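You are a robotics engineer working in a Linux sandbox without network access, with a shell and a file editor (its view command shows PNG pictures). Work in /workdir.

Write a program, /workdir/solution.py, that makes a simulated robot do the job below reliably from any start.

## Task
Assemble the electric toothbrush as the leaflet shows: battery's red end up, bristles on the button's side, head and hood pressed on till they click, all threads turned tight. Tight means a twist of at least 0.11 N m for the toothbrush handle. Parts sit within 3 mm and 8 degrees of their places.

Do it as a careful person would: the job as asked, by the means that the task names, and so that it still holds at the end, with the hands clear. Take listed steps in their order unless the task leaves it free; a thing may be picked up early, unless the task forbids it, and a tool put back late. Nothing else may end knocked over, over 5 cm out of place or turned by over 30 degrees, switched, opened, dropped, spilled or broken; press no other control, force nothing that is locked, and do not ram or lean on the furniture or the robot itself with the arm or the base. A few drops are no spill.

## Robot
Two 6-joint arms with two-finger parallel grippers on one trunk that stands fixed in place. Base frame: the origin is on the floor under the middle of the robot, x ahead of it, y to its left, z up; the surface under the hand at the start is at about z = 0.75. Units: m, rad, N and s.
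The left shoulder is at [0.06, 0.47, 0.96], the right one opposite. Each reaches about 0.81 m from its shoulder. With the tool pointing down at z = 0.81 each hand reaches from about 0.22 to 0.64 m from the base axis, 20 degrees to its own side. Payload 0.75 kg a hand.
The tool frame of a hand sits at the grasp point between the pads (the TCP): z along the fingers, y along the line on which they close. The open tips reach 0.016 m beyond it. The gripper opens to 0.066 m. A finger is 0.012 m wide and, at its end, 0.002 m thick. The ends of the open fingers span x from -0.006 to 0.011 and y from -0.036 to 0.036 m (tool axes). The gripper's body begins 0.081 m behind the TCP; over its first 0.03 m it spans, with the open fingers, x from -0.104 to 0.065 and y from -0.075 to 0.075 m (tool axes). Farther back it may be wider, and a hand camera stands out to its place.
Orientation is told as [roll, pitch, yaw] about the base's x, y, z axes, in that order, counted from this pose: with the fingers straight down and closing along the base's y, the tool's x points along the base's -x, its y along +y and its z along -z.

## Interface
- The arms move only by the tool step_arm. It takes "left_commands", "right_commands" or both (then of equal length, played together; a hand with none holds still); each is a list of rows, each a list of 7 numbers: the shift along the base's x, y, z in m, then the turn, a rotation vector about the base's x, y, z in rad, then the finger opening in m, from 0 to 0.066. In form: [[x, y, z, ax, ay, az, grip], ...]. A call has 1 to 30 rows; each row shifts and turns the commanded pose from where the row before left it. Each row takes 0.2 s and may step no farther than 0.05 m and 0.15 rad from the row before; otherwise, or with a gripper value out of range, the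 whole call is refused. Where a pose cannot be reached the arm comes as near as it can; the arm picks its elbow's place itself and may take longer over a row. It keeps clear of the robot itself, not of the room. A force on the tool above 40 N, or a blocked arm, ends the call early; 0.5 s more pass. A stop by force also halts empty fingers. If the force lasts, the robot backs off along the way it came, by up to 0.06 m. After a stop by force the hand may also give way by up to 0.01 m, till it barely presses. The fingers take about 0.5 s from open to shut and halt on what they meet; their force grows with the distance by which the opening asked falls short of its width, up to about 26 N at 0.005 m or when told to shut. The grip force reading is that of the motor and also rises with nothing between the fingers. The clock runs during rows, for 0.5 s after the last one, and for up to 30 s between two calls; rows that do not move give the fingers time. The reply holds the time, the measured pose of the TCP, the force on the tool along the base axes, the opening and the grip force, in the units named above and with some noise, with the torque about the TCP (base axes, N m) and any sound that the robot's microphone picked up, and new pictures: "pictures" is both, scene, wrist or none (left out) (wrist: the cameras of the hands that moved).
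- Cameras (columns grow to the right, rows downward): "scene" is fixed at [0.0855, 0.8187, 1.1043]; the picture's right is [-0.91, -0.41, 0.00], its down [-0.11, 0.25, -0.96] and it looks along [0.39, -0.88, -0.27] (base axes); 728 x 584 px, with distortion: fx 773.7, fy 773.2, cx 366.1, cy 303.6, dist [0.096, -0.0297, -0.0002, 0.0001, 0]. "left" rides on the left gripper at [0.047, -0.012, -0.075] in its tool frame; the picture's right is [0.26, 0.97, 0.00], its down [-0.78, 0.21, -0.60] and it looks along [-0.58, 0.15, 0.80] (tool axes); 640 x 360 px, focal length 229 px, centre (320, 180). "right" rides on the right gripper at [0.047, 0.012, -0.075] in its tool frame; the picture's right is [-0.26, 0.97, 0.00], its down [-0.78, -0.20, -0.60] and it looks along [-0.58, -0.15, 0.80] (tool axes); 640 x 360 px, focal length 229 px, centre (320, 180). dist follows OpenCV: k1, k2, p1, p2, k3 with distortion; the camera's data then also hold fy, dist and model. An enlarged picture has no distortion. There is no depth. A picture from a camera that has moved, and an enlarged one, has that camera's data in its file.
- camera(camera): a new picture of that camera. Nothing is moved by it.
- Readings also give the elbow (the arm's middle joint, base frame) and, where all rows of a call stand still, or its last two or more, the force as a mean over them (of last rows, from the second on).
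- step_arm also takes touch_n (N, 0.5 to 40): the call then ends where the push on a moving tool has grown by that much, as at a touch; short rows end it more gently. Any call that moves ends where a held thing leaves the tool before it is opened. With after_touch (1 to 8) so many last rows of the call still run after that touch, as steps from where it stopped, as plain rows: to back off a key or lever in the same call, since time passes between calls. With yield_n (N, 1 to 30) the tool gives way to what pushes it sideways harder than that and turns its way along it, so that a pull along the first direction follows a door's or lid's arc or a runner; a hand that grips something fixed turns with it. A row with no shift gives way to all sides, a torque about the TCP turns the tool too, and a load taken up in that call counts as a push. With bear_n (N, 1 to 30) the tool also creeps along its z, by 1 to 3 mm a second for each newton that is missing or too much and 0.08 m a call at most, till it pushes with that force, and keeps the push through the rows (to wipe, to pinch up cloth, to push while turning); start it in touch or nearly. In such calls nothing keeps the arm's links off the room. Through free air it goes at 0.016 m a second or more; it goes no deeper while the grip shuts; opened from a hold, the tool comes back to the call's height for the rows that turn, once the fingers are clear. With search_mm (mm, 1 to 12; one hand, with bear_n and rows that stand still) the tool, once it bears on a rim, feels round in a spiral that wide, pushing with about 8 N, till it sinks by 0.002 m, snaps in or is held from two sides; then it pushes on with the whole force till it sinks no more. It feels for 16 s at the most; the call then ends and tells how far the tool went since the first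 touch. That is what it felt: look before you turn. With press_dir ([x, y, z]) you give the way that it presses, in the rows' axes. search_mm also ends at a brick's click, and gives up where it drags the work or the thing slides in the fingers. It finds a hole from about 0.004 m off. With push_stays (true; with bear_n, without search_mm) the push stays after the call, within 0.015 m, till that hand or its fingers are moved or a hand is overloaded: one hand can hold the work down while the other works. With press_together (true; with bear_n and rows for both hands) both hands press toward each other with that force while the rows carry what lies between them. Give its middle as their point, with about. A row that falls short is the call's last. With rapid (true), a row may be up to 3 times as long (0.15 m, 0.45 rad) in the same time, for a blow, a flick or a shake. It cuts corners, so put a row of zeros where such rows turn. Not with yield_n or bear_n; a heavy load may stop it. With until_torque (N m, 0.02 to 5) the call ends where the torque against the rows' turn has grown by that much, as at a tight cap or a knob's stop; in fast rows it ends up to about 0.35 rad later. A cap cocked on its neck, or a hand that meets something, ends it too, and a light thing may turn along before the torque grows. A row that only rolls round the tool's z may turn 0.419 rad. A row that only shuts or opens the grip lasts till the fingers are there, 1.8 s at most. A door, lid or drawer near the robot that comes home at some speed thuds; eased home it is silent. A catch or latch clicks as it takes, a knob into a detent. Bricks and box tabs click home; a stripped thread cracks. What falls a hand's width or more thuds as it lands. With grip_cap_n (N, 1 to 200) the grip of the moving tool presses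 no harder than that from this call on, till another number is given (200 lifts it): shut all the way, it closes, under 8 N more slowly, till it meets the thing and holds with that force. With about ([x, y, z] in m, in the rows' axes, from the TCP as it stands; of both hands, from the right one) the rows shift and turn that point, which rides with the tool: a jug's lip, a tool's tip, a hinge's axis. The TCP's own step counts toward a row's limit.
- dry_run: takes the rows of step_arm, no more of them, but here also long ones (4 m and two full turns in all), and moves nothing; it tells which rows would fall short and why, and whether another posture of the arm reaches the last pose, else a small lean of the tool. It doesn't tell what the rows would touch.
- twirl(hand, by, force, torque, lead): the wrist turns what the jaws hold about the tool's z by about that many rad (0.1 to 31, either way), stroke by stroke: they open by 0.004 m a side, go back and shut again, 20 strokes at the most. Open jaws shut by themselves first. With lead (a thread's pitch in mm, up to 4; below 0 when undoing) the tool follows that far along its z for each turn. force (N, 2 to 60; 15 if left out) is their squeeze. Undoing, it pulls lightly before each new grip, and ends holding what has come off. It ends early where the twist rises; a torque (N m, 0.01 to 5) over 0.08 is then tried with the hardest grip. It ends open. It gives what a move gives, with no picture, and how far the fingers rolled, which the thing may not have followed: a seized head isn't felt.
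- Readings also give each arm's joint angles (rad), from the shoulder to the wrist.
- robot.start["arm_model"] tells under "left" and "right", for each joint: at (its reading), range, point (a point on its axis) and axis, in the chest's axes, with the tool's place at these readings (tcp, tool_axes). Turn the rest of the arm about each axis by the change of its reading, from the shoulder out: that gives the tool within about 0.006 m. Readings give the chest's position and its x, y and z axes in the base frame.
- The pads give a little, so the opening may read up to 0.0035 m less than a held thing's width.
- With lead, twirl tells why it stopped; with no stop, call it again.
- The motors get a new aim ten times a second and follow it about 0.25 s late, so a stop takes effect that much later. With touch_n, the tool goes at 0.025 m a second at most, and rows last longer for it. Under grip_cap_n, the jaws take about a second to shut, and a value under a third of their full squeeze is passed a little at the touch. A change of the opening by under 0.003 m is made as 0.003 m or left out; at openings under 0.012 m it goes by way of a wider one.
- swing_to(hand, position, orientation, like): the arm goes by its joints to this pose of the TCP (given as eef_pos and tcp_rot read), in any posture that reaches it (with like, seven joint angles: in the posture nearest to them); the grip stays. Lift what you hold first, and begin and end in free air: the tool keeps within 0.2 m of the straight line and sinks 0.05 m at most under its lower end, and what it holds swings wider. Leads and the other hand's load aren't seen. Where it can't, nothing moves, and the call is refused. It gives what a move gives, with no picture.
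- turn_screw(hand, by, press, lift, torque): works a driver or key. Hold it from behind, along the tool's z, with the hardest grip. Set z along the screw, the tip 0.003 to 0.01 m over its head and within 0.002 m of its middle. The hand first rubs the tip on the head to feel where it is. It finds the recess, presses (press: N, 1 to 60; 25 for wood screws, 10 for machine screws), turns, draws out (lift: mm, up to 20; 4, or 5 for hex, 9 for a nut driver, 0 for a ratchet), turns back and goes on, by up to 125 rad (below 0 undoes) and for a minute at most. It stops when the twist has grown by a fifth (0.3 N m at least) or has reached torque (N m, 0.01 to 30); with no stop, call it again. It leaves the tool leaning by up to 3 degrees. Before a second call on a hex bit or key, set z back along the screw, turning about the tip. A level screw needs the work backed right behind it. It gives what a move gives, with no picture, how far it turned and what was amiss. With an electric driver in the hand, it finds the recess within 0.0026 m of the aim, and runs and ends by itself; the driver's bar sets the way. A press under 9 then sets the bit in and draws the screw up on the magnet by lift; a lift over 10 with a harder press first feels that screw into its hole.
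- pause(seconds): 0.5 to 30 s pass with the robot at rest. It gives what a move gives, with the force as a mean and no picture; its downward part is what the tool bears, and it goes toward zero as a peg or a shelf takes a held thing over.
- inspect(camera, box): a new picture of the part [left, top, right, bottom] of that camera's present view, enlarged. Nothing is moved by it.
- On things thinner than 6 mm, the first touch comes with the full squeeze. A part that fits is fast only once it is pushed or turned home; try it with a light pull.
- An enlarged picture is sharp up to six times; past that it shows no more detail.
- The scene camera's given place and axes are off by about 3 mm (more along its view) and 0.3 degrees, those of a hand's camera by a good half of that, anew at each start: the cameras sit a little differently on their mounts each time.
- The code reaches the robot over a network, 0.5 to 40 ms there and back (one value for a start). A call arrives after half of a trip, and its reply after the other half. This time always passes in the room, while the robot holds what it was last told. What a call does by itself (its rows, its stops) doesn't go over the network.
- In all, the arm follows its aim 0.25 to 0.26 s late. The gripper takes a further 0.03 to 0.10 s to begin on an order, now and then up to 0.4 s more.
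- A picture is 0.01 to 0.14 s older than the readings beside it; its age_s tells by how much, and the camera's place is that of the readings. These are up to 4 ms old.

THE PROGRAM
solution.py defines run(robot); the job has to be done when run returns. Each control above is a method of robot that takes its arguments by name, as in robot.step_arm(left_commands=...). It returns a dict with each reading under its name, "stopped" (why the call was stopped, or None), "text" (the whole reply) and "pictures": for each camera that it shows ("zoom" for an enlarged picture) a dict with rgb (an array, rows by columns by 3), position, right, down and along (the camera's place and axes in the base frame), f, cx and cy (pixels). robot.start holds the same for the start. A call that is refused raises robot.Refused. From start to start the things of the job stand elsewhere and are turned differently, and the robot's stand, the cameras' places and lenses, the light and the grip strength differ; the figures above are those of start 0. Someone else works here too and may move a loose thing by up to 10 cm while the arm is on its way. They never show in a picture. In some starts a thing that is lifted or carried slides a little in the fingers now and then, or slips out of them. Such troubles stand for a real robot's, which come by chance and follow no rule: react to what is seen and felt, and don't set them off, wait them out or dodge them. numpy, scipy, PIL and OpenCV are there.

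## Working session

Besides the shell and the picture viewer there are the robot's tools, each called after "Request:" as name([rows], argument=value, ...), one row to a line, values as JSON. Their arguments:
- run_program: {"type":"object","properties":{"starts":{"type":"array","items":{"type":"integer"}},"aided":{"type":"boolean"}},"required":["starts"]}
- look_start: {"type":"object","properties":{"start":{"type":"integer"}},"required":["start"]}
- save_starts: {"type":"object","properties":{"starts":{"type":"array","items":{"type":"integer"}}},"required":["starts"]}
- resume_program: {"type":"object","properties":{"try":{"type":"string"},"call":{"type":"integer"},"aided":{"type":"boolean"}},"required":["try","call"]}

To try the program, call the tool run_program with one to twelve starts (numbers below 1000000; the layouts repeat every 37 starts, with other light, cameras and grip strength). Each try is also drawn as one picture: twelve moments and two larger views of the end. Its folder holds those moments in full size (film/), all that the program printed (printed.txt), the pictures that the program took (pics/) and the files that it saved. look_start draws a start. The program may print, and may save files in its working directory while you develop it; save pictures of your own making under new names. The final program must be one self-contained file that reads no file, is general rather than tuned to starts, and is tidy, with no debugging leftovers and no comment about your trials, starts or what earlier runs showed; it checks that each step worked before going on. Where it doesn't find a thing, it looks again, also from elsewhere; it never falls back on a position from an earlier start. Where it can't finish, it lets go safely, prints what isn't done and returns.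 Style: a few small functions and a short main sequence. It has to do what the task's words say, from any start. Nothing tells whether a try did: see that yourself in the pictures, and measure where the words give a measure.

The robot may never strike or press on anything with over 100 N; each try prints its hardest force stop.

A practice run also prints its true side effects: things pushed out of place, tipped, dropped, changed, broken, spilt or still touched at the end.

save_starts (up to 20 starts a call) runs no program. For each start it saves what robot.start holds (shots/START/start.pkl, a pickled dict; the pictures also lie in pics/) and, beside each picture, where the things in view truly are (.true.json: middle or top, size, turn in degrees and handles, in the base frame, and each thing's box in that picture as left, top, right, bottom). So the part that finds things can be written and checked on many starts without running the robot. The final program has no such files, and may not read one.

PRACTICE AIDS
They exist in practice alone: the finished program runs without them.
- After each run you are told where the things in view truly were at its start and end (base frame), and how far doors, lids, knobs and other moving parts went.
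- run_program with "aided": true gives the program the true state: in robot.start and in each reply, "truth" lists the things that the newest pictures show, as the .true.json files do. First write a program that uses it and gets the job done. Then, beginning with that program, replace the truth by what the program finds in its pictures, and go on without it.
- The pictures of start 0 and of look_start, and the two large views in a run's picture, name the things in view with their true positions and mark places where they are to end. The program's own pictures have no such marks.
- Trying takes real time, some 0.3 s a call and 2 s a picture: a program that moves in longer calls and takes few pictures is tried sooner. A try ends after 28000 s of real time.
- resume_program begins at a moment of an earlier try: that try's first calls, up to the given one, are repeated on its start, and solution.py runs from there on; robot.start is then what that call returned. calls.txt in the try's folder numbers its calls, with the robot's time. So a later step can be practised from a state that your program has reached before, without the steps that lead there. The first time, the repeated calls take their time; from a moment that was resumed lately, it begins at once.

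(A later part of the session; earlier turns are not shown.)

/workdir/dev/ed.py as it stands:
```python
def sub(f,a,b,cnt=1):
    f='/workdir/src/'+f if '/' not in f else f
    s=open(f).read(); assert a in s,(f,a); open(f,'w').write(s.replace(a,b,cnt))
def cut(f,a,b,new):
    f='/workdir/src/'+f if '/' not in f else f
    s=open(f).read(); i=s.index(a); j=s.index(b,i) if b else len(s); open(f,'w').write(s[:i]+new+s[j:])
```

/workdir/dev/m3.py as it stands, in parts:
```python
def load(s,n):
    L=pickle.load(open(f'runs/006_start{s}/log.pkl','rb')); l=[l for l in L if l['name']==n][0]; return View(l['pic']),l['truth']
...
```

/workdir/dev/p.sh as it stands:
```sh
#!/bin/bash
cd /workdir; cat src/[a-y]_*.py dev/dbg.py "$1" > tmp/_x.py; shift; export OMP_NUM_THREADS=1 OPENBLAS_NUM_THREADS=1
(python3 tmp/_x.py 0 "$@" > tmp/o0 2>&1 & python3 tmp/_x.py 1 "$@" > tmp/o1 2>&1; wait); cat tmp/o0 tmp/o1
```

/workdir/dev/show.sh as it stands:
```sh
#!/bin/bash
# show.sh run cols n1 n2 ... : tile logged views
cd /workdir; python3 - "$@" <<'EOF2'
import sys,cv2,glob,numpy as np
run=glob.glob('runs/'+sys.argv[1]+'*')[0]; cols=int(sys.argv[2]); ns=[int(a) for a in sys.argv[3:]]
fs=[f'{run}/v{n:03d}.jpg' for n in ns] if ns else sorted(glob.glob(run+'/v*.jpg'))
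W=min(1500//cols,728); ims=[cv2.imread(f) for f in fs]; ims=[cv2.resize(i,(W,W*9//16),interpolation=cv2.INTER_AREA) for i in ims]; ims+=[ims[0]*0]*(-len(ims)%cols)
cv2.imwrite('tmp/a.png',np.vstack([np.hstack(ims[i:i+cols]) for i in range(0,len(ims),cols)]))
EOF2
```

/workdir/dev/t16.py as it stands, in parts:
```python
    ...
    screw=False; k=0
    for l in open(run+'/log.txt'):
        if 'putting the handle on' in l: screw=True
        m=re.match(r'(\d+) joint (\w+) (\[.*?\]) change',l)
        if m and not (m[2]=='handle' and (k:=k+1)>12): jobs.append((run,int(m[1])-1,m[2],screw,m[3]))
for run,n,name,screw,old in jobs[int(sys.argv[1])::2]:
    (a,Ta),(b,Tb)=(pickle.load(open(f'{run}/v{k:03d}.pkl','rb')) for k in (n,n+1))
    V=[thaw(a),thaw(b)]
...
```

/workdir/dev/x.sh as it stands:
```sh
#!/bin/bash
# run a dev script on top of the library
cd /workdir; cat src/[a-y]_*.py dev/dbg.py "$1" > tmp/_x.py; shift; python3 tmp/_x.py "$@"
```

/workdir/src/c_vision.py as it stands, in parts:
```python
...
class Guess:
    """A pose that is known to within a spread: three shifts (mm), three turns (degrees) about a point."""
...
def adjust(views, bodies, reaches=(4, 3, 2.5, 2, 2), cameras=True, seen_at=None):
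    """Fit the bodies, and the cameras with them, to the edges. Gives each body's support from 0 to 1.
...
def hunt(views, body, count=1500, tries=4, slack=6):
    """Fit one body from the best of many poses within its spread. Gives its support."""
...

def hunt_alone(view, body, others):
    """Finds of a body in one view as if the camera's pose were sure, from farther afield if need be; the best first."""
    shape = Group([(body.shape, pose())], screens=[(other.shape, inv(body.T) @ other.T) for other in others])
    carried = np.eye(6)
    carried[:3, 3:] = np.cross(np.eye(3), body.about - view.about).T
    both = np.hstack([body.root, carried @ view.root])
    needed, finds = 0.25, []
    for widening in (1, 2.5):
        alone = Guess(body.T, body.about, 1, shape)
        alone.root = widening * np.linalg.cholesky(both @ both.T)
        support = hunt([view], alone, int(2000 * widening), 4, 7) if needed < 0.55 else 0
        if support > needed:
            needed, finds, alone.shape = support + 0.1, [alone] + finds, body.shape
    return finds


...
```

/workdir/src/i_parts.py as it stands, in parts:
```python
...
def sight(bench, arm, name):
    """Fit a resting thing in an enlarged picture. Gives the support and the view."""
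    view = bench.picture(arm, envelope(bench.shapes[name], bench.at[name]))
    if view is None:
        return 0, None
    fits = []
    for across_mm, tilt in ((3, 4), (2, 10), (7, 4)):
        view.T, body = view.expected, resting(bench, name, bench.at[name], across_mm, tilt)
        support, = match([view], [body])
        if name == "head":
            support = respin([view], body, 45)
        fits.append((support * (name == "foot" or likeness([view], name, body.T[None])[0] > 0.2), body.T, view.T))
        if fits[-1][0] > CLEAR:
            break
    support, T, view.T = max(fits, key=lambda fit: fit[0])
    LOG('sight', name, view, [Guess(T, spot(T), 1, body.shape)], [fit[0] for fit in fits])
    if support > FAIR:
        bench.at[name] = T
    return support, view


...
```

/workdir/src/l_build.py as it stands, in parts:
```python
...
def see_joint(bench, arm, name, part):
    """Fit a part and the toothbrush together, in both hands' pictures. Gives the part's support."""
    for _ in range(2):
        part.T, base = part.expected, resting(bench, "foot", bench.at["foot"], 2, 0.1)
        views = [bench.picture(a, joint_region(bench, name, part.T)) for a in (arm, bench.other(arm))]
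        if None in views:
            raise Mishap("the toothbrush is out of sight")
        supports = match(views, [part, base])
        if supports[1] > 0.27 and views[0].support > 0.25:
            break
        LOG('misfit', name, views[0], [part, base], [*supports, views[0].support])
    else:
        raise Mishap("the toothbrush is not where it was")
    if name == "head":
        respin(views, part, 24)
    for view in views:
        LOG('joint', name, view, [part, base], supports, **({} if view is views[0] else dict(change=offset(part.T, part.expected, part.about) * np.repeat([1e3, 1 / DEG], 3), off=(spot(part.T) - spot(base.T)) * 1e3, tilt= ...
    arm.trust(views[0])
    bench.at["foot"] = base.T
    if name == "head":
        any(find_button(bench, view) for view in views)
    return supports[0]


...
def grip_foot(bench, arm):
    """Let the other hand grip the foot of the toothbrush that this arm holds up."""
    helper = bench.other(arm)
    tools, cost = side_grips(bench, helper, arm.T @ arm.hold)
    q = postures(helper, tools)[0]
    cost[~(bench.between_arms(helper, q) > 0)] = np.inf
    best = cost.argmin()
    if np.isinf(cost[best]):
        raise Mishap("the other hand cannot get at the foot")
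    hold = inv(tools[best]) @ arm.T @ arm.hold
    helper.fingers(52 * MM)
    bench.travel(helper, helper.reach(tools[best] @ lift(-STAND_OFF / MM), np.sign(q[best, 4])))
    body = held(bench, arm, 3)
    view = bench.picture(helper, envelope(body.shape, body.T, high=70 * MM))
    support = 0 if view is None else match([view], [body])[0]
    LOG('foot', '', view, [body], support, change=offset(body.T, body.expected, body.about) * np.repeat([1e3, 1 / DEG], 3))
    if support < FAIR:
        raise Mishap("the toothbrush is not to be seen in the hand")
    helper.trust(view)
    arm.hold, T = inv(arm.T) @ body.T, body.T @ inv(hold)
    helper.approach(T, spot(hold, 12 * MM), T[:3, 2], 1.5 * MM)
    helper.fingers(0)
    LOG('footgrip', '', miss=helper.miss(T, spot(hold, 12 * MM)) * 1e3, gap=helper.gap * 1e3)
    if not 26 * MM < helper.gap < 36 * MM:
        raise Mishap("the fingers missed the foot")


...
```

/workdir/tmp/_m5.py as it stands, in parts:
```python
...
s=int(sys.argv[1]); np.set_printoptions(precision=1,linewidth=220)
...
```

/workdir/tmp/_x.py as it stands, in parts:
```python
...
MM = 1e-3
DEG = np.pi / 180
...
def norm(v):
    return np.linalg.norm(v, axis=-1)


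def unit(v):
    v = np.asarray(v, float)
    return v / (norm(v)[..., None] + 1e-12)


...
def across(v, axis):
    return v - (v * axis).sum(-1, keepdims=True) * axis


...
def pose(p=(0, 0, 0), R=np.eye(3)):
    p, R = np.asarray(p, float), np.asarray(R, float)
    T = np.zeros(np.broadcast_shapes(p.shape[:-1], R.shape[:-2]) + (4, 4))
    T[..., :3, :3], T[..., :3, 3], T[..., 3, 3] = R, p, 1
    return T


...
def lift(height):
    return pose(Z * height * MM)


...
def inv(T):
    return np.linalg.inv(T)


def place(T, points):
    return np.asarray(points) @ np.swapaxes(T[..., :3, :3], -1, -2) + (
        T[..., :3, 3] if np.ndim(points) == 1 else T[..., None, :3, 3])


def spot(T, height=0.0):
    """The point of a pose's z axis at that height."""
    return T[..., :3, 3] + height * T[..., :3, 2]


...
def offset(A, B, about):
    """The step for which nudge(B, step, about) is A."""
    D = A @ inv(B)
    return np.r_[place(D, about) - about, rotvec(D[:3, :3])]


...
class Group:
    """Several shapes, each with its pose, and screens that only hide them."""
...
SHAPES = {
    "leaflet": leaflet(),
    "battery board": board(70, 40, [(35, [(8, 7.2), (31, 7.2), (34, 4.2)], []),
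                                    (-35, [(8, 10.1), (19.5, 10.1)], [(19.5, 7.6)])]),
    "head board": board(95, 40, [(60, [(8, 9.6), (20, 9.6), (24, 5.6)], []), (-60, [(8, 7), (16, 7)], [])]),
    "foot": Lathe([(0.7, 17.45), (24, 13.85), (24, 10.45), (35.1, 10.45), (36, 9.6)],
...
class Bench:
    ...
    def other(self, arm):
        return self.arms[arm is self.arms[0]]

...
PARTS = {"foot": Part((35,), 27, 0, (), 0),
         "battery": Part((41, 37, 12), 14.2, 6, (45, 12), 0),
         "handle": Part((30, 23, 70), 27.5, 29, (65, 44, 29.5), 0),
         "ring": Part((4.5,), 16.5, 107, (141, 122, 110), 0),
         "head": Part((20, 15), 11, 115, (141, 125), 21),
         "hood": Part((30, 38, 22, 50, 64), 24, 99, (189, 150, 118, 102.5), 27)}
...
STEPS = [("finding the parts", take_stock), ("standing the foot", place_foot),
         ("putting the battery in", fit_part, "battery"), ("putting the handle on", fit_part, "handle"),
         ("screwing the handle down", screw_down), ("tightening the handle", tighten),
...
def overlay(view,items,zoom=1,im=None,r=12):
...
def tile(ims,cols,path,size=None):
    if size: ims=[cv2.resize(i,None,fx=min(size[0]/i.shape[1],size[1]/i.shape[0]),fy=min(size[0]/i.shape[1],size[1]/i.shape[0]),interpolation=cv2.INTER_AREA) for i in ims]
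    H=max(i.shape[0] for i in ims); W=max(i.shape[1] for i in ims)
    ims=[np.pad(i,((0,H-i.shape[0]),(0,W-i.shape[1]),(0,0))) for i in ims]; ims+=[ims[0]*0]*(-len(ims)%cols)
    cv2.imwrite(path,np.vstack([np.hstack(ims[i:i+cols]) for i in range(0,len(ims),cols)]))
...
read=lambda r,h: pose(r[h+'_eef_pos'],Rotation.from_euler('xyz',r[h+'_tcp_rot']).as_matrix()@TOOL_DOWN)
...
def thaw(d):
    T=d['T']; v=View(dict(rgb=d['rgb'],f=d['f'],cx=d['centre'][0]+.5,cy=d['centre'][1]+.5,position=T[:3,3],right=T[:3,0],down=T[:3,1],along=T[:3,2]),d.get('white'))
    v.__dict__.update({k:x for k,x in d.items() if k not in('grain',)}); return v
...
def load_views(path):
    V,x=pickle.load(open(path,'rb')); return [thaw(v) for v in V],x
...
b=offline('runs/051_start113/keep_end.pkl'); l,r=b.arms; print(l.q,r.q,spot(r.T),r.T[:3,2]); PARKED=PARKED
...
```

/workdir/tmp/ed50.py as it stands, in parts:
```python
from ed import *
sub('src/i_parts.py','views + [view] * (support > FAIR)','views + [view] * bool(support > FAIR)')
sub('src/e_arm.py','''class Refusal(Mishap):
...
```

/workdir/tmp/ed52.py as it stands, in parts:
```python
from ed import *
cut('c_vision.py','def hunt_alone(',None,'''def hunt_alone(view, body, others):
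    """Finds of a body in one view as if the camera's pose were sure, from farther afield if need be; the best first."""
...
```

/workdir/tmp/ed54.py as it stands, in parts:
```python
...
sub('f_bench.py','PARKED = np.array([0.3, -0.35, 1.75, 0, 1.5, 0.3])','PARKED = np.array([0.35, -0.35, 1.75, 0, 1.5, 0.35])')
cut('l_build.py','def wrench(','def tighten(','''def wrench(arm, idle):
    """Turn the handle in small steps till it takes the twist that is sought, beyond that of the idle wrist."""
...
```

```bash
cd /workdir && cp -r src tmp/src_052 && cat > tmp/ed55.py <<'EOF'
from ed import *
cut('c_vision.py','def hunt_alone(',None,'''def screened(body, other):
    """The body's shape, less what the other hides of it."""
    return Group([(body.shape, pose())], screens=[(other.shape, inv(body.T) @ other.T)])


def hunt_alone(view, body, shape, roots):
    """Finds of a body in one view, within each spread in turn till one is good; the best first, and None last."""
    needed, finds = 0.25, [None]
    for count, root in zip((2000, 5000), roots):
        alone = Guess(body.T, body.about, 1, shape)
        alone.root = root
        support = hunt([view], alone, count, 4, 7) if needed < 0.55 else 0
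        if support > needed:
            needed, finds, alone.shape = support + 0.1, [alone] + finds, body.shape
    return finds


def settle(views, bodies, options):
    """Fit the bodies and the cameras together, from the finds that suit each other best. Gives the supports."""
    start = {guess: guess.T for guess in bodies + views}

    def fit(finds):
        for guess, T in start.items():
            guess.T = T
        return adjust(views, bodies, (2.5, 6, 4, 3, 2.5, 2, 2), seen_at=finds)

    chosen = {pair: finds[0] for pair, finds in options.items()}
    best = fit(chosen).sum()
    for pair, finds in options.items():
        for trial in ({**chosen, pair: find} for find in finds[1:]):
            score = fit(trial).sum()
            if score > best + 0.02:
                chosen, best = trial, score
    return fit(chosen)


def match(views, body):
    """Fit a body and the cameras to each other, hunting as far afield as both are unsure. Gives the support."""
    options = {}
    for view in views:
        carried = np.eye(6)
        carried[:3, 3:] = np.cross(np.eye(3), body.about - view.about).T
        both = np.hstack([body.root, carried @ view.root])
        root = np.linalg.cholesky(both @ both.T)
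        options[body, view] = hunt_alone(view, body, body.shape, (root, 2.5 * root))
    return settle(views, [body], options)[0]


def match_pair(views, part, base, carrier):
    """Fit the cameras to the base, then a part that goes with the carrier: a camera or the base. Gives the supports."""
    whole, base.shape = base.shape, screened(base, part)
    match(views, base)
    base.shape, correction = whole, carrier.T @ inv(carrier.expected)
    part.T = part.expected = correction @ part.expected
    part.about = place(correction, part.about)
    options = {(base, view): [base] for view in views}
    for view in views:
        spread = part.root @ part.root.T + np.diag([1, 1, 1, 0, 0, 0]) * (1.5 * MM * (view is not carrier)) ** 2
        options[part, view] = hunt_alone(view, part, screened(part, base), [np.linalg.cholesky(spread)])
    return settle(views, [part, base], options)
''')
sub('i_parts.py','support, = match([view], [body])','support = match([view], body)')
sub('l_build.py','match([view], [body])[0]','match([view], body)')
sub('l_build.py','supports = match(views, [part, base])','supports = match_pair(views, part, base, views[0] if arm.load else base)')
EOF
PYTHONPATH=dev python3 tmp/ed55.py && grep -n "match(" src/*.py
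cat > dev/t19.py <<'EOF'
import re
ORDER=['foot','battery','handle','ring','head','hood']; SEAT=dict(foot=0,battery=6,handle=24,ring=107,head=115,hood=99)
def stack(name,screw):
    ns=ORDER[:ORDER.index(name)]; 
    if name!='handle' or screw: ns=[n for n in ns if n!='battery']
    return Group([(SHAPES[n],lift(SEAT[n])) for n in ns])
jobs=[]
for pat in sys.argv[2:]:
  for run in sorted(glob.glob('runs/'+pat+'*')):
    screw=False; k=0
    for l in open(run+'/log.txt'):
        if 'putting the handle on' in l: screw=True
        m=re.match(r'(\d+) joint (\w+) (\[.*?\]) change',l)
        if m and not (m[2]=='handle' and (k:=k+1)>10): jobs.append((run,int(m[1])-1,m[2],screw,m[3]))
for run,n,name,screw,old in jobs[int(sys.argv[1])::2]:
    (a,Ta),(b,Tb)=(pickle.load(open(f'{run}/v{k:03d}.pkl','rb')) for k in (n,n+1))
    V=[thaw(a),thaw(b)]
    E=Ta[0][1]; seat=norm(spot(inv(Ta[1][1])@E)[:2])<1e-7
    if seat: part=Guess(E,spot(E),(1.5,1.5,3,1,1,4),SHAPES[name])
    else:
        side=unit(across(V[0].expected[:3,0],E[:3,2])); axes=np.stack([np.cross(side,E[:3,2]),side,E[:3,2]],1)
        part=Guess(E,spot(E,PARTS[name].heights[0]*MM),(1.5,.9,1.5,1,2.25,2),SHAPES[name],axes)
    base=Guess(Ta[1][1],spot(Ta[1][1]),(2,2,.3,.1,.1,.1),stack(name,screw))
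    oT=inv(Ta[1][0])@Ta[0][0]; oV=inv(Ta[1][0])@V[0].T
    for g in V: g.T=g.expected
    t0=time.time(); s=match_pair(V,part,base,base if seat else V[0]); d=norm(spot(inv(base.T)@part.T)-spot(oT))*1e3; dv=norm(spot(inv(base.T)@V[0].T)-spot(oV))*1e3
    flag=max(d,dv*.5)>1 or min(v.support for v in V)<.3 or s[0]<.3
    print(run[5:],n,name,'S' if seat else 'H',old,np.round(s,2),'views',np.round([v.support for v in V],2),f'd={d:.1f} dv={dv:.1f} z={spot(inv(base.T)@part.T)[2]*1e3:.1f} {time.time()-t0:.1f}s','<<<' if flag else '')
    if flag: cv2.imwrite(f'tmp/j_{run[5:]}_{n}.jpg',np.hstack([overlay(v,[(x.shape,x.T) for x in(part,base)],r=14) for v in V]))
EOF
rm -f tmp/j_*; time bash dev/p.sh dev/t19.py 052 049_start114 049_start117 042_start49 | sort -k1,1 -k2,2n > tmp/r19.txt; wc -l tmp/r19.txt; grep '<<<' tmp/r19.txt || head tmp/r19.txt
```

```text
src/c_vision.py:232:def match(views, body):
src/c_vision.py:247:    match(views, base)
src/i_parts.py:33:        support = match([view], body)
src/l_build.py:234:    support = 0 if view is None else match([view], body)
153 tmp/r19.txt
042_start49 63 ring H [0.46, 0.61] [0.37 0.61] views [0.44 0.57] d=7.4 dv=0.2 z=136.1 1.5s <<<
049_start114 86 hood H [0.54, 0.58] [0.53 0.57] views [0.49 0.58] d=2.2 dv=2.1 z=101.3 2.6s <<<
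049_start117 30 handle S [0.32, 0.5] [0.59 0.67] views [0.6  0.63] d=1.4 dv=10.4 z=29.0 1.3s <<<
052_start117 16 battery H [0.25, 0.67] [0.33 0.67] views [0.57 0.58] d=1.0 dv=0.4 z=11.8 1.2s <<<
052_start117 89 hood H [0.54, 0.51] [0.54 0.51] views [0.46 0.53] d=0.5 dv=2.3 z=151.0 2.4s <<<
052_start117 91 hood H [0.49, 0.43] [0.51 0.43] views [0.48 0.46] d=1.9 dv=1.5 z=116.7 3.0s <<<
052_start117 95 hood S [0.52, 0.48] [0.5  0.47] views [0.47 0.49] d=2.1 dv=1.4 z=99.3 2.2s <<<
052_start118 68 hood H [0.58, 0.53] [0.51 0.5 ] views [0.41 0.53] d=1.9 dv=2.6 z=210.4 2.7s <<<
052_start120 50 ring H [0.29, 0.57] [0.64 0.59] views [0.66 0.51] d=34.9 dv=0.2 z=142.6 1.4s <<<
052_start120 52 ring H [0.18, 0.59] [0.08 0.59] views [0.38 0.4 ] d=11.9 dv=0.3 z=140.1 1.3s <<<
052_start120 55 ring H [0.17, 0.59] [0.1 0.6] views [0.4 0.4] d=12.1 dv=0.4 z=140.1 1.2s <<<
052_start120 64 ring H [0.07, 0.61] [0.07 0.61] views [0.4  0.33] d=1.9 dv=0.1 z=154.7 1.2s <<<
052_start120 67 ring H [0.06, 0.61] [0.07 0.61] views [0.39 0.33] d=0.8 dv=0.4 z=155.3 1.2s <<<
052_start152 18 battery H [0.22, 0.64] [0.25 0.65] views [0.58 0.61] d=11.6 dv=0.2 z=11.3 1.0s <<<
052_start152 21 battery H [0.25, 0.65] [0.26 0.66] views [0.58 0.62] d=11.7 dv=0.2 z=11.1 1.0s <<<
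real	2m7.081s
user	4m6.991s
sys	0m0.552s
```

```bash
cd /workdir && grep -E "battery|hood" tmp/r19.txt | cut -c1-130; python3 - <<'EOF'
import cv2,numpy as np
fs=['042_start49_63','052_start152_18','052_start117_91','052_start117_95']
ims=[cv2.imread(f'/workdir/tmp/j_{f}.jpg') for f in fs]
cv2.imwrite('/workdir/tmp/a.png',np.vstack([cv2.resize(i,(1280,360)) for i in ims]))
EOF
```

```text
042_start49 17 battery H [0.51, 0.65] [0.51 0.65] views [0.64 0.57] d=0.0 dv=0.0 z=68.3 1.3s 
042_start49 19 battery H [0.51, 0.71] [0.51 0.71] views [0.66 0.62] d=0.0 dv=0.0 z=44.8 1.3s 
042_start49 21 battery H [0.35, 0.74] [0.35 0.74] views [0.67 0.62] d=0.0 dv=0.0 z=12.7 1.2s 
042_start49 23 battery S [0.56, 0.76] [0.56 0.76] views [0.69 0.7 ] d=0.0 dv=0.0 z=6.5 1.2s 
042_start49 95 hood H [0.64, 0.59] [0.64 0.59] views [0.48 0.63] d=0.0 dv=0.0 z=211.6 2.4s 
042_start49 97 hood H [0.63, 0.58] [0.64 0.58] views [0.52 0.62] d=0.0 dv=0.1 z=191.1 2.1s 
042_start49 99 hood H [0.66, 0.6] [0.66 0.6 ] views [0.55 0.64] d=0.0 dv=0.0 z=148.8 2.1s 
042_start49 101 hood H [0.61, 0.58] [0.61 0.58] views [0.55 0.61] d=0.0 dv=0.0 z=124.2 2.2s 
042_start49 103 hood H [0.58, 0.65] [0.58 0.65] views [0.59 0.64] d=0.0 dv=0.1 z=98.9 2.0s 
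042_start49 105 hood S [0.63, 0.65] [0.63 0.65] views [0.54 0.7 ] d=0.0 dv=0.0 z=99.1 2.1s 
049_start114 14 battery H [0.69, 0.62] [0.69 0.62] views [0.56 0.68] d=0.1 dv=0.1 z=65.3 1.1s 
049_start114 16 battery H [0.67, 0.61] [0.67 0.62] views [0.6  0.65] d=0.0 dv=0.1 z=46.0 1.1s 
049_start114 18 battery H [0.67, 0.61] [0.68 0.61] views [0.6  0.65] d=0.0 dv=0.1 z=45.3 1.1s 
049_start114 20 battery H [0.37, 0.63] [0.36 0.62] views [0.55 0.62] d=0.1 dv=0.0 z=12.5 1.0s 
049_start114 22 battery S [0.54, 0.66] [0.53 0.66] views [0.61 0.63] d=0.0 dv=0.1 z=6.6 1.1s 
049_start114 76 hood H [0.56, 0.59] [0.56 0.59] views [0.48 0.6 ] d=0.0 dv=0.0 z=210.8 2.5s 
049_start114 78 hood H [0.57, 0.6] [0.57 0.6 ] views [0.55 0.6 ] d=0.0 dv=0.1 z=191.9 2.8s 
049_start114 80 hood H [0.58, 0.59] [0.58 0.59] views [0.59 0.59] d=0.0 dv=0.0 z=149.3 2.1s 
049_start114 82 hood H [0.59, 0.6] [0.59 0.6 ] views [0.58 0.6 ] d=0.0 dv=0.1 z=149.3 2.1s 
049_start114 84 hood H [0.54, 0.52] [0.52 0.51] views [0.44 0.55] d=0.1 dv=0.7 z=117.9 2.8s 
049_start114 86 hood H [0.54, 0.58] [0.53 0.57] views [0.49 0.58] d=2.2 dv=2.1 z=101.3 2.6s <<<
049_start114 88 hood S [0.51, 0.59] [0.51 0.58] views [0.5  0.58] d=0.0 dv=0.1 z=99.0 2.1s 
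049_start117 10 battery H [0.52, 0.61] [0.52 0.62] views [0.52 0.63] d=0.1 dv=0.1 z=65.2 1.3s 
049_start117 12 battery H [0.51, 0.63] [0.51 0.63] views [0.52 0.63] d=0.0 dv=0.0 z=45.2 1.3s 
049_start117 14 battery H [0.47, 0.68] [0.47 0.68] views [0.56 0.7 ] d=0.2 dv=0.1 z=10.8 1.2s 
049_start117 16 battery S [0.53, 0.67] [0.51 0.67] views [0.54 0.7 ] d=0.2 dv=0.2 z=6.6 1.2s 
052_start117 10 battery H [0.5, 0.61] [0.5  0.62] views [0.52 0.62] d=0.0 dv=0.1 z=65.0 1.2s 
052_start117 12 battery H [0.51, 0.63] [0.51 0.63] views [0.53 0.62] d=0.0 dv=0.0 z=44.8 1.3s 
052_start117 14 battery H [0.52, 0.63] [0.52 0.63] views [0.54 0.63] d=0.0 dv=0.0 z=45.0 1.2s 
052_start117 16 battery H [0.25, 0.67] [0.33 0.67] views [0.57 0.58] d=1.0 dv=0.4 z=11.8 1.2s <<<
052_start117 19 battery H [0.29, 0.67] [0.33 0.67] views [0.56 0.58] d=0.9 dv=0.1 z=11.1 1.2s 
052_start117 21 battery S [0.52, 0.66] [0.51 0.65] views [0.54 0.68] d=0.0 dv=0.1 z=6.6 1.1s 
052_start117 85 hood H [0.5, 0.47] [0.5  0.47] views [0.44 0.48] d=0.1 dv=0.1 z=211.8 2.5s 
052_start117 87 hood H [0.54, 0.49] [0.54 0.49] views [0.44 0.51] d=0.0 dv=0.2 z=191.7 2.4s 
052_start117 89 hood H [0.54, 0.51] [0.54 0.51] views [0.46 0.53] d=0.5 dv=2.3 z=151.0 2.4s <<<
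052_start117 91 hood H [0.49, 0.43] [0.51 0.43] views [0.48 0.46] d=1.9 dv=1.5 z=116.7 3.0s <<<
052_start117 93 hood H [0.48, 0.47] [0.48 0.47] views [0.44 0.48] d=0.1 dv=0.0 z=103.4 2.3s 
052_start117 95 hood S [0.52, 0.48] [0.5  0.47] views [0.47 0.49] d=2.1 dv=1.4 z=99.3 2.2s <<<
052_start118 7 battery H [0.62, 0.57] [0.62 0.57] views [0.63 0.54] d=0.0 dv=0.0 z=65.8 1.1s 
052_start118 9 battery H [0.64, 0.58] [0.64 0.58] views [0.64 0.56] d=0.0 dv=0.0 z=46.0 1.1s 
052_start118 11 battery H [0.43, 0.63] [0.44 0.64] views [0.68 0.53] d=0.1 dv=0.0 z=12.5 1.0s 
052_start118 13 battery S [0.56, 0.64] [0.56 0.64] views [0.65 0.58] d=0.1 dv=0.0 z=6.6 1.1s 
052_start118 68 hood H [0.58, 0.53] [0.51 0.5 ] views [0.41 0.53] d=1.9 dv=2.6 z=210.4 2.7s <<<
052_start118 70 hood H [0.56, 0.53] [0.56 0.53] views [0.55 0.52] d=0.0 dv=0.0 z=189.3 2.2s 
052_start118 72 hood H [0.54, 0.51] [0.54 0.51] views [0.55 0.51] d=0.0 dv=0.0 z=187.4 2.2s 
052_start118 74 hood H [0.65, 0.56] [0.65 0.56] views [0.67 0.53] d=0.0 dv=0.0 z=149.7 2.1s 
052_start118 76 hood H [0.65, 0.54] [0.65 0.54] views [0.64 0.54] d=0.0 dv=0.0 z=118.7 2.1s 
052_start118 78 hood H [0.58, 0.55] [0.58 0.55] views [0.62 0.54] d=0.0 dv=0.0 z=101.6 2.0s 
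052_start118 80 hood S [0.64, 0.57] [0.64 0.57] views [0.66 0.57] d=0.0 dv=0.1 z=99.1 2.1s 
052_start120 10 battery H [0.64, 0.67] [0.64 0.67] views [0.66 0.66] d=0.0 dv=0.0 z=64.8 1.2s 
052_start120 12 battery H [0.64, 0.67] [0.64 0.67] views [0.67 0.66] d=0.0 dv=0.0 z=46.4 1.2s 
052_start120 14 battery H [0.55, 0.68] [0.55 0.68] views [0.66 0.64] d=0.0 dv=0.0 z=11.5 1.1s 
052_start120 16 battery S [0.6, 0.69] [0.6  0.69] views [0.67 0.65] d=0.0 dv=0.0 z=6.7 1.1s 
052_start152 14 battery H [0.65, 0.63] [0.65 0.62] views [0.56 0.66] d=0.0 dv=0.0 z=61.0 1.1s 
052_start152 16 battery H [0.62, 0.63] [0.64 0.62] views [0.6  0.65] d=0.2 dv=0.9 z=46.7 1.0s 
052_start152 18 battery H [0.22, 0.64] [0.25 0.65] views [0.58 0.61] d=11.6 dv=0.2 z=11.3 1.0s <<<
052_start152 21 battery H [0.25, 0.65] [0.26 0.66] views [0.58 0.62] d=11.7 dv=0.2 z=11.1 1.0s <<<
```

View /workdir/tmp/a.png

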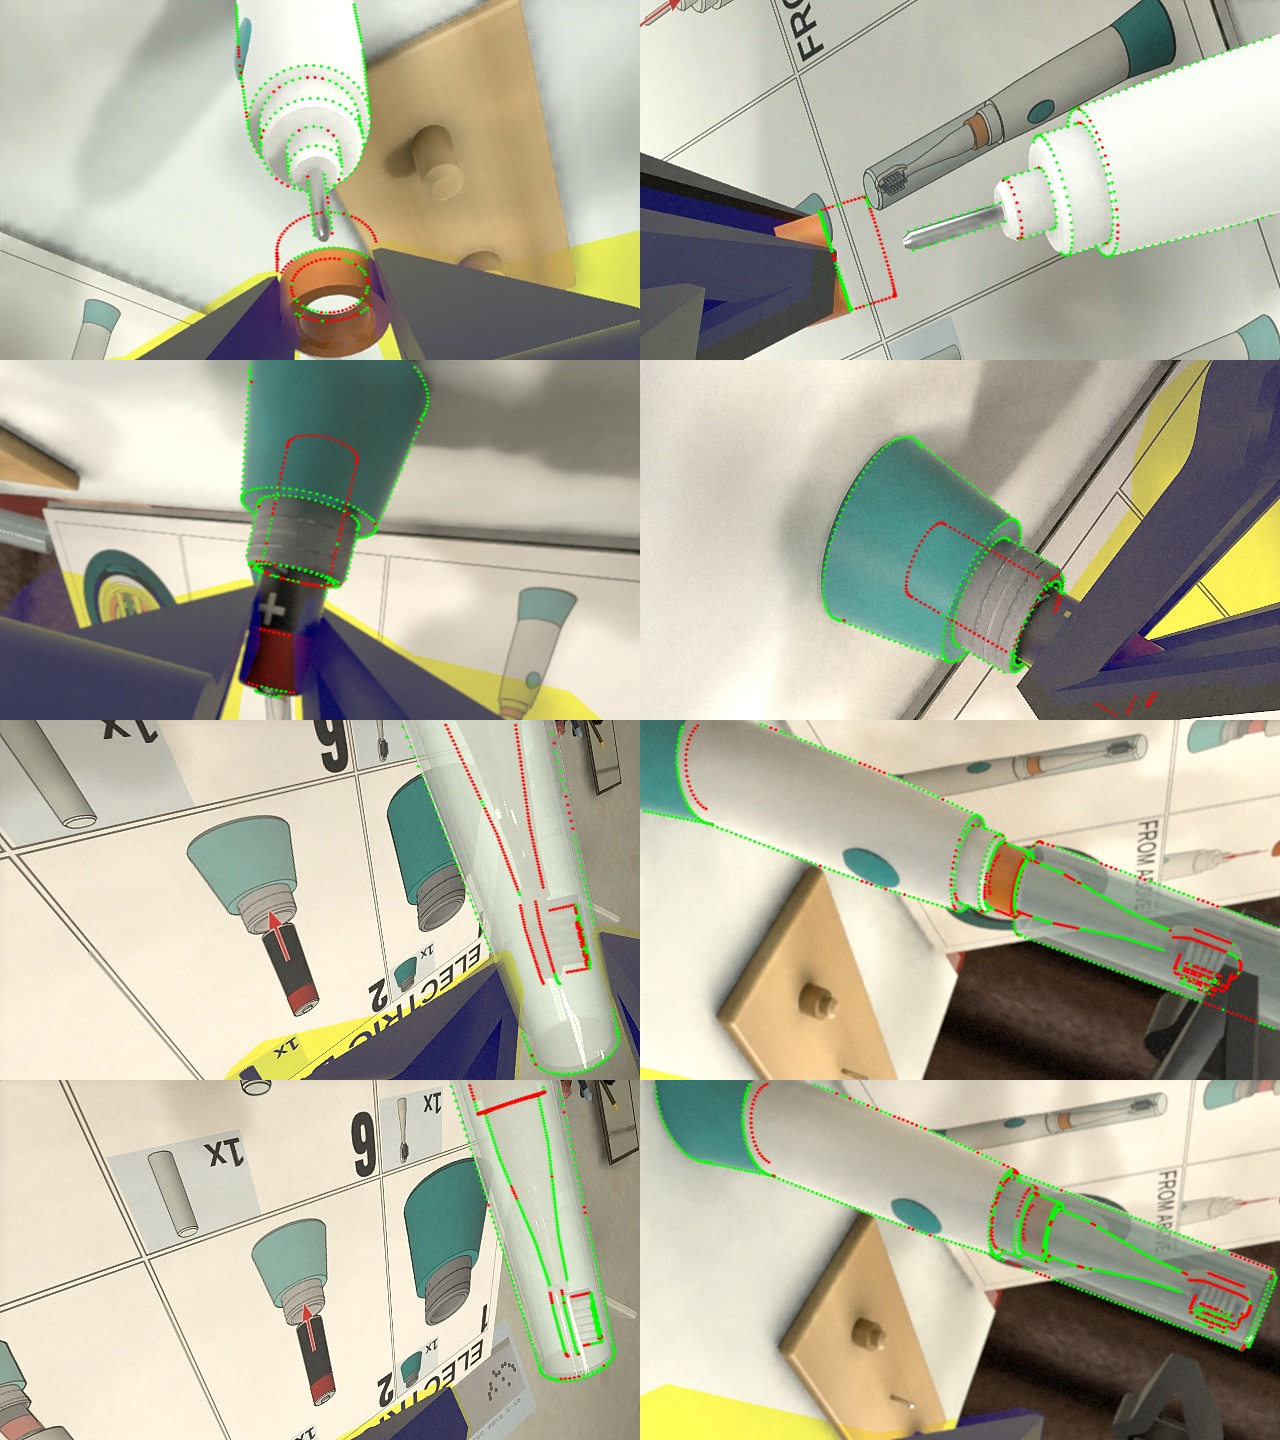

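```bash
cd /workdir && grep -E "^(5[89]|6[0-9]) " runs/042_start49/log.txt | cut -c1-200; grep ring tmp/r19.txt | cut -c1-120; cat > dev/t20.py <<'EOF'
exec(open('/workdir/dev/t19.py').read().split('jobs=[]')[0])
run,n,name=glob.glob('runs/'+sys.argv[1]+'*')[0],int(sys.argv[2]),sys.argv[3]
(a,Ta),(b,Tb)=(pickle.load(open(f'{run}/v{k:03d}.pkl','rb')) for k in (n,n+1))
_h=hunt_alone
def hunt_alone(view,body,shape,roots):
    f=_h(view,body,shape,roots)
    print('  view',V.index(view),'part' if body is part else 'base',[(offset(x.T,body.T,body.about)*np.repeat([1e3,1/DEG],3)).round(1).tolist() for x in f if x],[round(adjust([view],[Guess(x.T,x.about,.01,shape)],(2,),cameras=False)[0],2) for x in f if x]); return f
for k in range(3):
    V=[thaw(a),thaw(b)]; E=Ta[0][1]
    side=unit(across(V[0].expected[:3,0],E[:3,2])); axes=np.stack([np.cross(side,E[:3,2]),side,E[:3,2]],1)
    part=Guess(E,spot(E,PARTS[name].heights[0]*MM),(1.5,.9,1.5,1,2.25,2),SHAPES[name],axes)
    base=Guess(Ta[1][1],spot(Ta[1][1]),(2,2,.3,.1,.1,.1),stack(name,True))
    for g in V: g.T=g.expected
    print(match_pair(V,part,base,V[0]),spot(inv(base.T)@part.T)*1e3,'corr',spot(part.expected)*1e3-spot(E)*1e3)
EOF
bash dev/x.sh dev/t20.py 042_start49 63 ring
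```

```text
58 joint handle [0.67, 0.68] change=[3.5,-0.3,-0.1,-0.0,0.3,-0.0] off=[0.1,0.1,24.0] tilt=[0.41,0.12] spin=-0.01
59 sight ring 0.67
60 load ring 0.63 change=[1.2,0.3,-4.1,-0.1,-0.5,-0.1]
61 joint ring [0.67, 0.63]
62 joint ring [0.67, 0.63] change=[0.02,0.8,0.66,-0.31,-0.58,0.03] off=[2.0,1.4,158.5] tilt=[-1.0,0.4] spin=-53.1
63 joint ring [0.46, 0.61]
64 joint ring [0.46, 0.61] change=[0.0,0.4,2.6,0.5,-0.1,0.0] off=[0.4,0.2,143.5] tilt=[-0.05,0.02] spin=-52.9
65 joint ring [0.6, 0.62]
66 joint ring [0.6, 0.62] change=[-0.14,0.22,0.67,-0.26,0.63,-0.01] off=[1.2,0.8,123.0] tilt=[0.32,0.0] spin=-52.5
67 joint ring [0.59, 0.63]
68 joint ring [0.59, 0.63] change=[0.25,0.27,0.2,-0.73,-0.05,0.02] off=[0.4,-0.2,110.4] tilt=[0.49,0.86] spin=-52.3
69 joint ring [0.73, 0.65]
042_start49 61 ring H [0.67, 0.63] [0.67 0.63] views [0.67 0.62] d=0.0 dv=0.1 z=158.5 1.6s 
042_start49 63 ring H [0.46, 0.61] [0.37 0.61] views [0.44 0.57] d=7.4 dv=0.2 z=136.1 1.5s <<<
042_start49 65 ring H [0.6, 0.62] [0.6  0.62] views [0.66 0.57] d=0.0 dv=0.0 z=123.0 1.6s 
042_start49 67 ring H [0.59, 0.63] [0.59 0.64] views [0.67 0.57] d=0.0 dv=0.0 z=110.4 1.5s 
042_start49 69 ring S [0.73, 0.65] [0.73 0.64] views [0.69 0.67] d=0.0 dv=0.0 z=106.9 1.6s 
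049_start114 48 ring H [0.48, 0.52] [0.49 0.52] views [0.57 0.45] d=0.0 dv=0.1 z=162.9 1.4s 
049_start114 50 ring H [0.51, 0.5] [0.51 0.5 ] views [0.56 0.45] d=0.0 dv=0.1 z=142.5 1.4s 
049_start114 52 ring H [0.45, 0.49] [0.45 0.49] views [0.55 0.41] d=0.0 dv=0.0 z=121.1 1.6s 
049_start114 54 ring H [0.43, 0.52] [0.41 0.52] views [0.57 0.39] d=0.3 dv=0.2 z=110.4 1.4s 
049_start114 56 ring S [0.64, 0.54] [0.65 0.54] views [0.6  0.56] d=0.0 dv=0.1 z=106.8 1.9s 
052_start117 56 ring H [0.52, 0.55] [0.52 0.55] views [0.59 0.48] d=0.0 dv=0.0 z=161.1 1.5s 
052_start117 58 ring H [0.52, 0.55] [0.52 0.55] views [0.56 0.51] d=0.0 dv=0.0 z=141.8 1.5s 
052_start117 60 ring H [0.59, 0.53] [0.59 0.53] views [0.56 0.55] d=0.0 dv=0.0 z=122.3 1.5s 
052_start117 62 ring H [0.55, 0.55] [0.55 0.56] views [0.58 0.53] d=0.0 dv=0.1 z=109.8 1.6s 
052_start117 64 ring S [0.7, 0.62] [0.7  0.62] views [0.65 0.66] d=0.0 dv=0.0 z=107.0 1.5s 
052_start118 41 ring H [0.49, 0.59] [0.49 0.59] views [0.67 0.45] d=0.1 dv=0.1 z=162.4 1.4s 
052_start118 43 ring H [0.47, 0.56] [0.47 0.57] views [0.63 0.43] d=0.0 dv=0.0 z=142.2 1.4s 
052_start118 45 ring H [0.66, 0.57] [0.66 0.57] views [0.65 0.54] d=0.0 dv=0.0 z=122.1 1.5s 
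052_start118 47 ring H [0.62, 0.58] [0.61 0.59] views [0.67 0.52] d=0.0 dv=0.0 z=110.3 1.4s 
052_start118 49 ring S [0.64, 0.61] [0.65 0.62] views [0.71 0.55] d=0.1 dv=0.2 z=107.1 1.5s 
052_start120 48 ring H [0.51, 0.59] [0.51 0.59] views [0.66 0.44] d=0.0 dv=0.0 z=159.4 1.5s 
052_start120 50 ring H [0.29, 0.57] [0.64 0.59] views [0.66 0.51] d=34.9 dv=0.2 z=142.6 1.4s <<<
052_start120 52 ring H [0.18, 0.59] [0.08 0.59] views [0.38 0.4 ] d=11.9 dv=0.3 z=140.1 1.3s <<<
052_start120 55 ring H [0.17, 0.59] [0.1 0.6] views [0.4 0.4] d=12.1 dv=0.4 z=140.1 1.2s <<<
052_start120 64 ring H [0.07, 0.61] [0.07 0.61] views [0.4  0.33] d=1.9 dv=0.1 z=154.7 1.2s <<<
052_start120 67 ring H [0.06, 0.61] [0.07 0.61] views [0.39 0.33] d=0.8 dv=0.4 z=155.3 1.2s <<<
  view 0 base [[-0.5, 0.2, 0.1, 0.0, 0.1, 0.0]] [np.float64(0.58)]
  view 1 base [[-0.2, 3.5, -2.2, 0.2, 0.1, 0.1]] [np.float64(0.58)]
  view 0 part [[-0.4, 0.4, 2.6, 0.4, -0.1, 0.0]] [np.float64(0.63)]
  view 1 part [[-1.1, 0.2, -4.8, 0.8, 2.7, -0.2]] [np.float64(0.51)]
[0.406 0.606] [ -0.706   0.128 136.087] corr [ 0.377  0.541 -0.043]
  view 0 base [[-0.5, 0.2, 0.1, 0.0, 0.1, 0.0]] [np.float64(0.58)]
  view 1 base [[-0.2, 3.5, -2.2, 0.2, 0.1, 0.1]] [np.float64(0.58)]
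  view 0 part [[-0.3, 0.4, 2.6, 0.4, -0.1, 0.0]] [np.float64(0.63)]
  view 1 part [[-1.2, 0.2, -4.8, 0.8, 2.7, -0.2]] [np.float64(0.51)]
[0.407 0.606] [ -0.703   0.135 136.082] corr [ 0.378  0.544 -0.055]
  view 0 base [[-0.5, 0.2, 0.1, 0.0, 0.1, 0.0]] [np.float64(0.58)]
  view 1 base [[-0.2, 3.5, -2.2, 0.2, 0.1, 0.1]] [np.float64(0.58)]
  view 0 part [[-0.3, 0.4, 2.6, 0.4, -0.1, 0.0]] [np.float64(0.63)]
  view 1 part [[-0.8, 0.2, 3.3, 0.0, 0.6, -0.0]] [np.float64(0.42)]
[0.576 0.609] [ -0.339   0.038 144.026] corr [ 0.378  0.541 -0.045]
```

```bash
cd /workdir && head -32 runs/052_start152/log.txt | cut -c1-200; bash dev/show.sh 052_start152 3 2 3 5 7 9 10; cat > dev/t21.py <<'EOF'
V,at=load_views(sys.argv[1]); 
items=[(SHAPES[n],T) for n,T in at.items()]
tile([overlay(v,items) for v in V],3,'tmp/b.png',(520,330)); print(len(V),[round(v.support,2) for v in V])
EOF
bash dev/x.sh dev/t21.py runs/052_start152/views42.pkl
```

```text
- landmark leaflet 0.54 at=[673.7,143.2,749.8]
- landmark boards [0.38, 0.56] at=[[477.3,304.1,749.8],[484.4,-63.5,749.7]]
- landmark foot 0.53 at=[506.9,153.0,749.9]
- landmark leaflet 0.37 at=[670.9,143.9,750.4]
- landmark boards [0.48, 0.61] at=[[475.6,304.3,749.8],[484.3,-67.7,749.4]]
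- landmark foot 0.54 at=[506.5,151.2,749.6]
- find ring 0.59 at=[496.6,-9.5,769.2] axis=[0.0,-0.0,1.0]
- find battery 0.5 at=[453.7,223.7,774.9] axis=[-0.0,-0.0,1.0]
- find battery 0.22 at=[545.8,-206.5,751.6] axis=[1.0,-0.05,-0.05]
- find battery 0.22 at=[572.5,-55.9,758.4] axis=[0.08,-0.99,-0.07]
- find battery 0.21 at=[619.1,-147.0,757.6] axis=[0.78,0.62,-0.08]
- find handle 0.34 at=[610.0,-162.9,760.4] axis=[0.7,0.71,0.04]
- find handle 0.33 at=[590.3,-184.3,761.2] axis=[-0.69,-0.73,-0.02]
- find head 0.66 at=[484.1,-68.2,789.4] axis=[0.0,-0.0,1.0]
- find head 0.26 at=[602.2,-190.6,761.8] axis=[0.67,0.74,0.11]
- find head 0.26 at=[617.9,-180.5,760.7] axis=[-0.78,-0.62,0.11]
- find head 0.25 at=[533.1,-41.5,757.8] axis=[0.08,0.99,-0.06]
- find head 0.22 at=[432.7,356.3,767.9] axis=[1.0,-0.06,-0.01]
- find head 0.18 at=[636.7,-168.4,762.0] axis=[-0.87,-0.49,0.05]
- find hood 0.34 at=[544.3,-34.6,761.1] axis=[0.21,0.98,-0.01]
- find hood 0.33 at=[541.8,-41.4,762.2] axis=[-0.17,-0.98,-0.03]
- find hood 0.3 at=[436.5,366.6,770.6] axis=[0.99,0.1,-0.02]
- find hood 0.29 at=[436.6,367.4,770.3] axis=[-1.0,-0.09,-0.02]
0 sight ring [0.7]
1 sight battery [0.58]
2 sight handle [0.26, 0.12, 0.12]
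3 sight handle [0.28, 0.13, 0.13]
- respin  [0.6, 0.48] by=0.0
4 sight head [0.6]
5 sight hood [0.29, 0.27, 0.42]
6 ends hood [0.52, 0.48]
7 sight hood [0.39, 0.41, 0.39]
11 [np.float64(0.48), np.float64(0.51), np.float64(0.54), np.float64(0.53), np.float64(0.47), np.float64(0.63), np.float64(0.66), np.float64(0.58), np.float64(0.66), np.float64(0.64), np.float64(0.64)]
```

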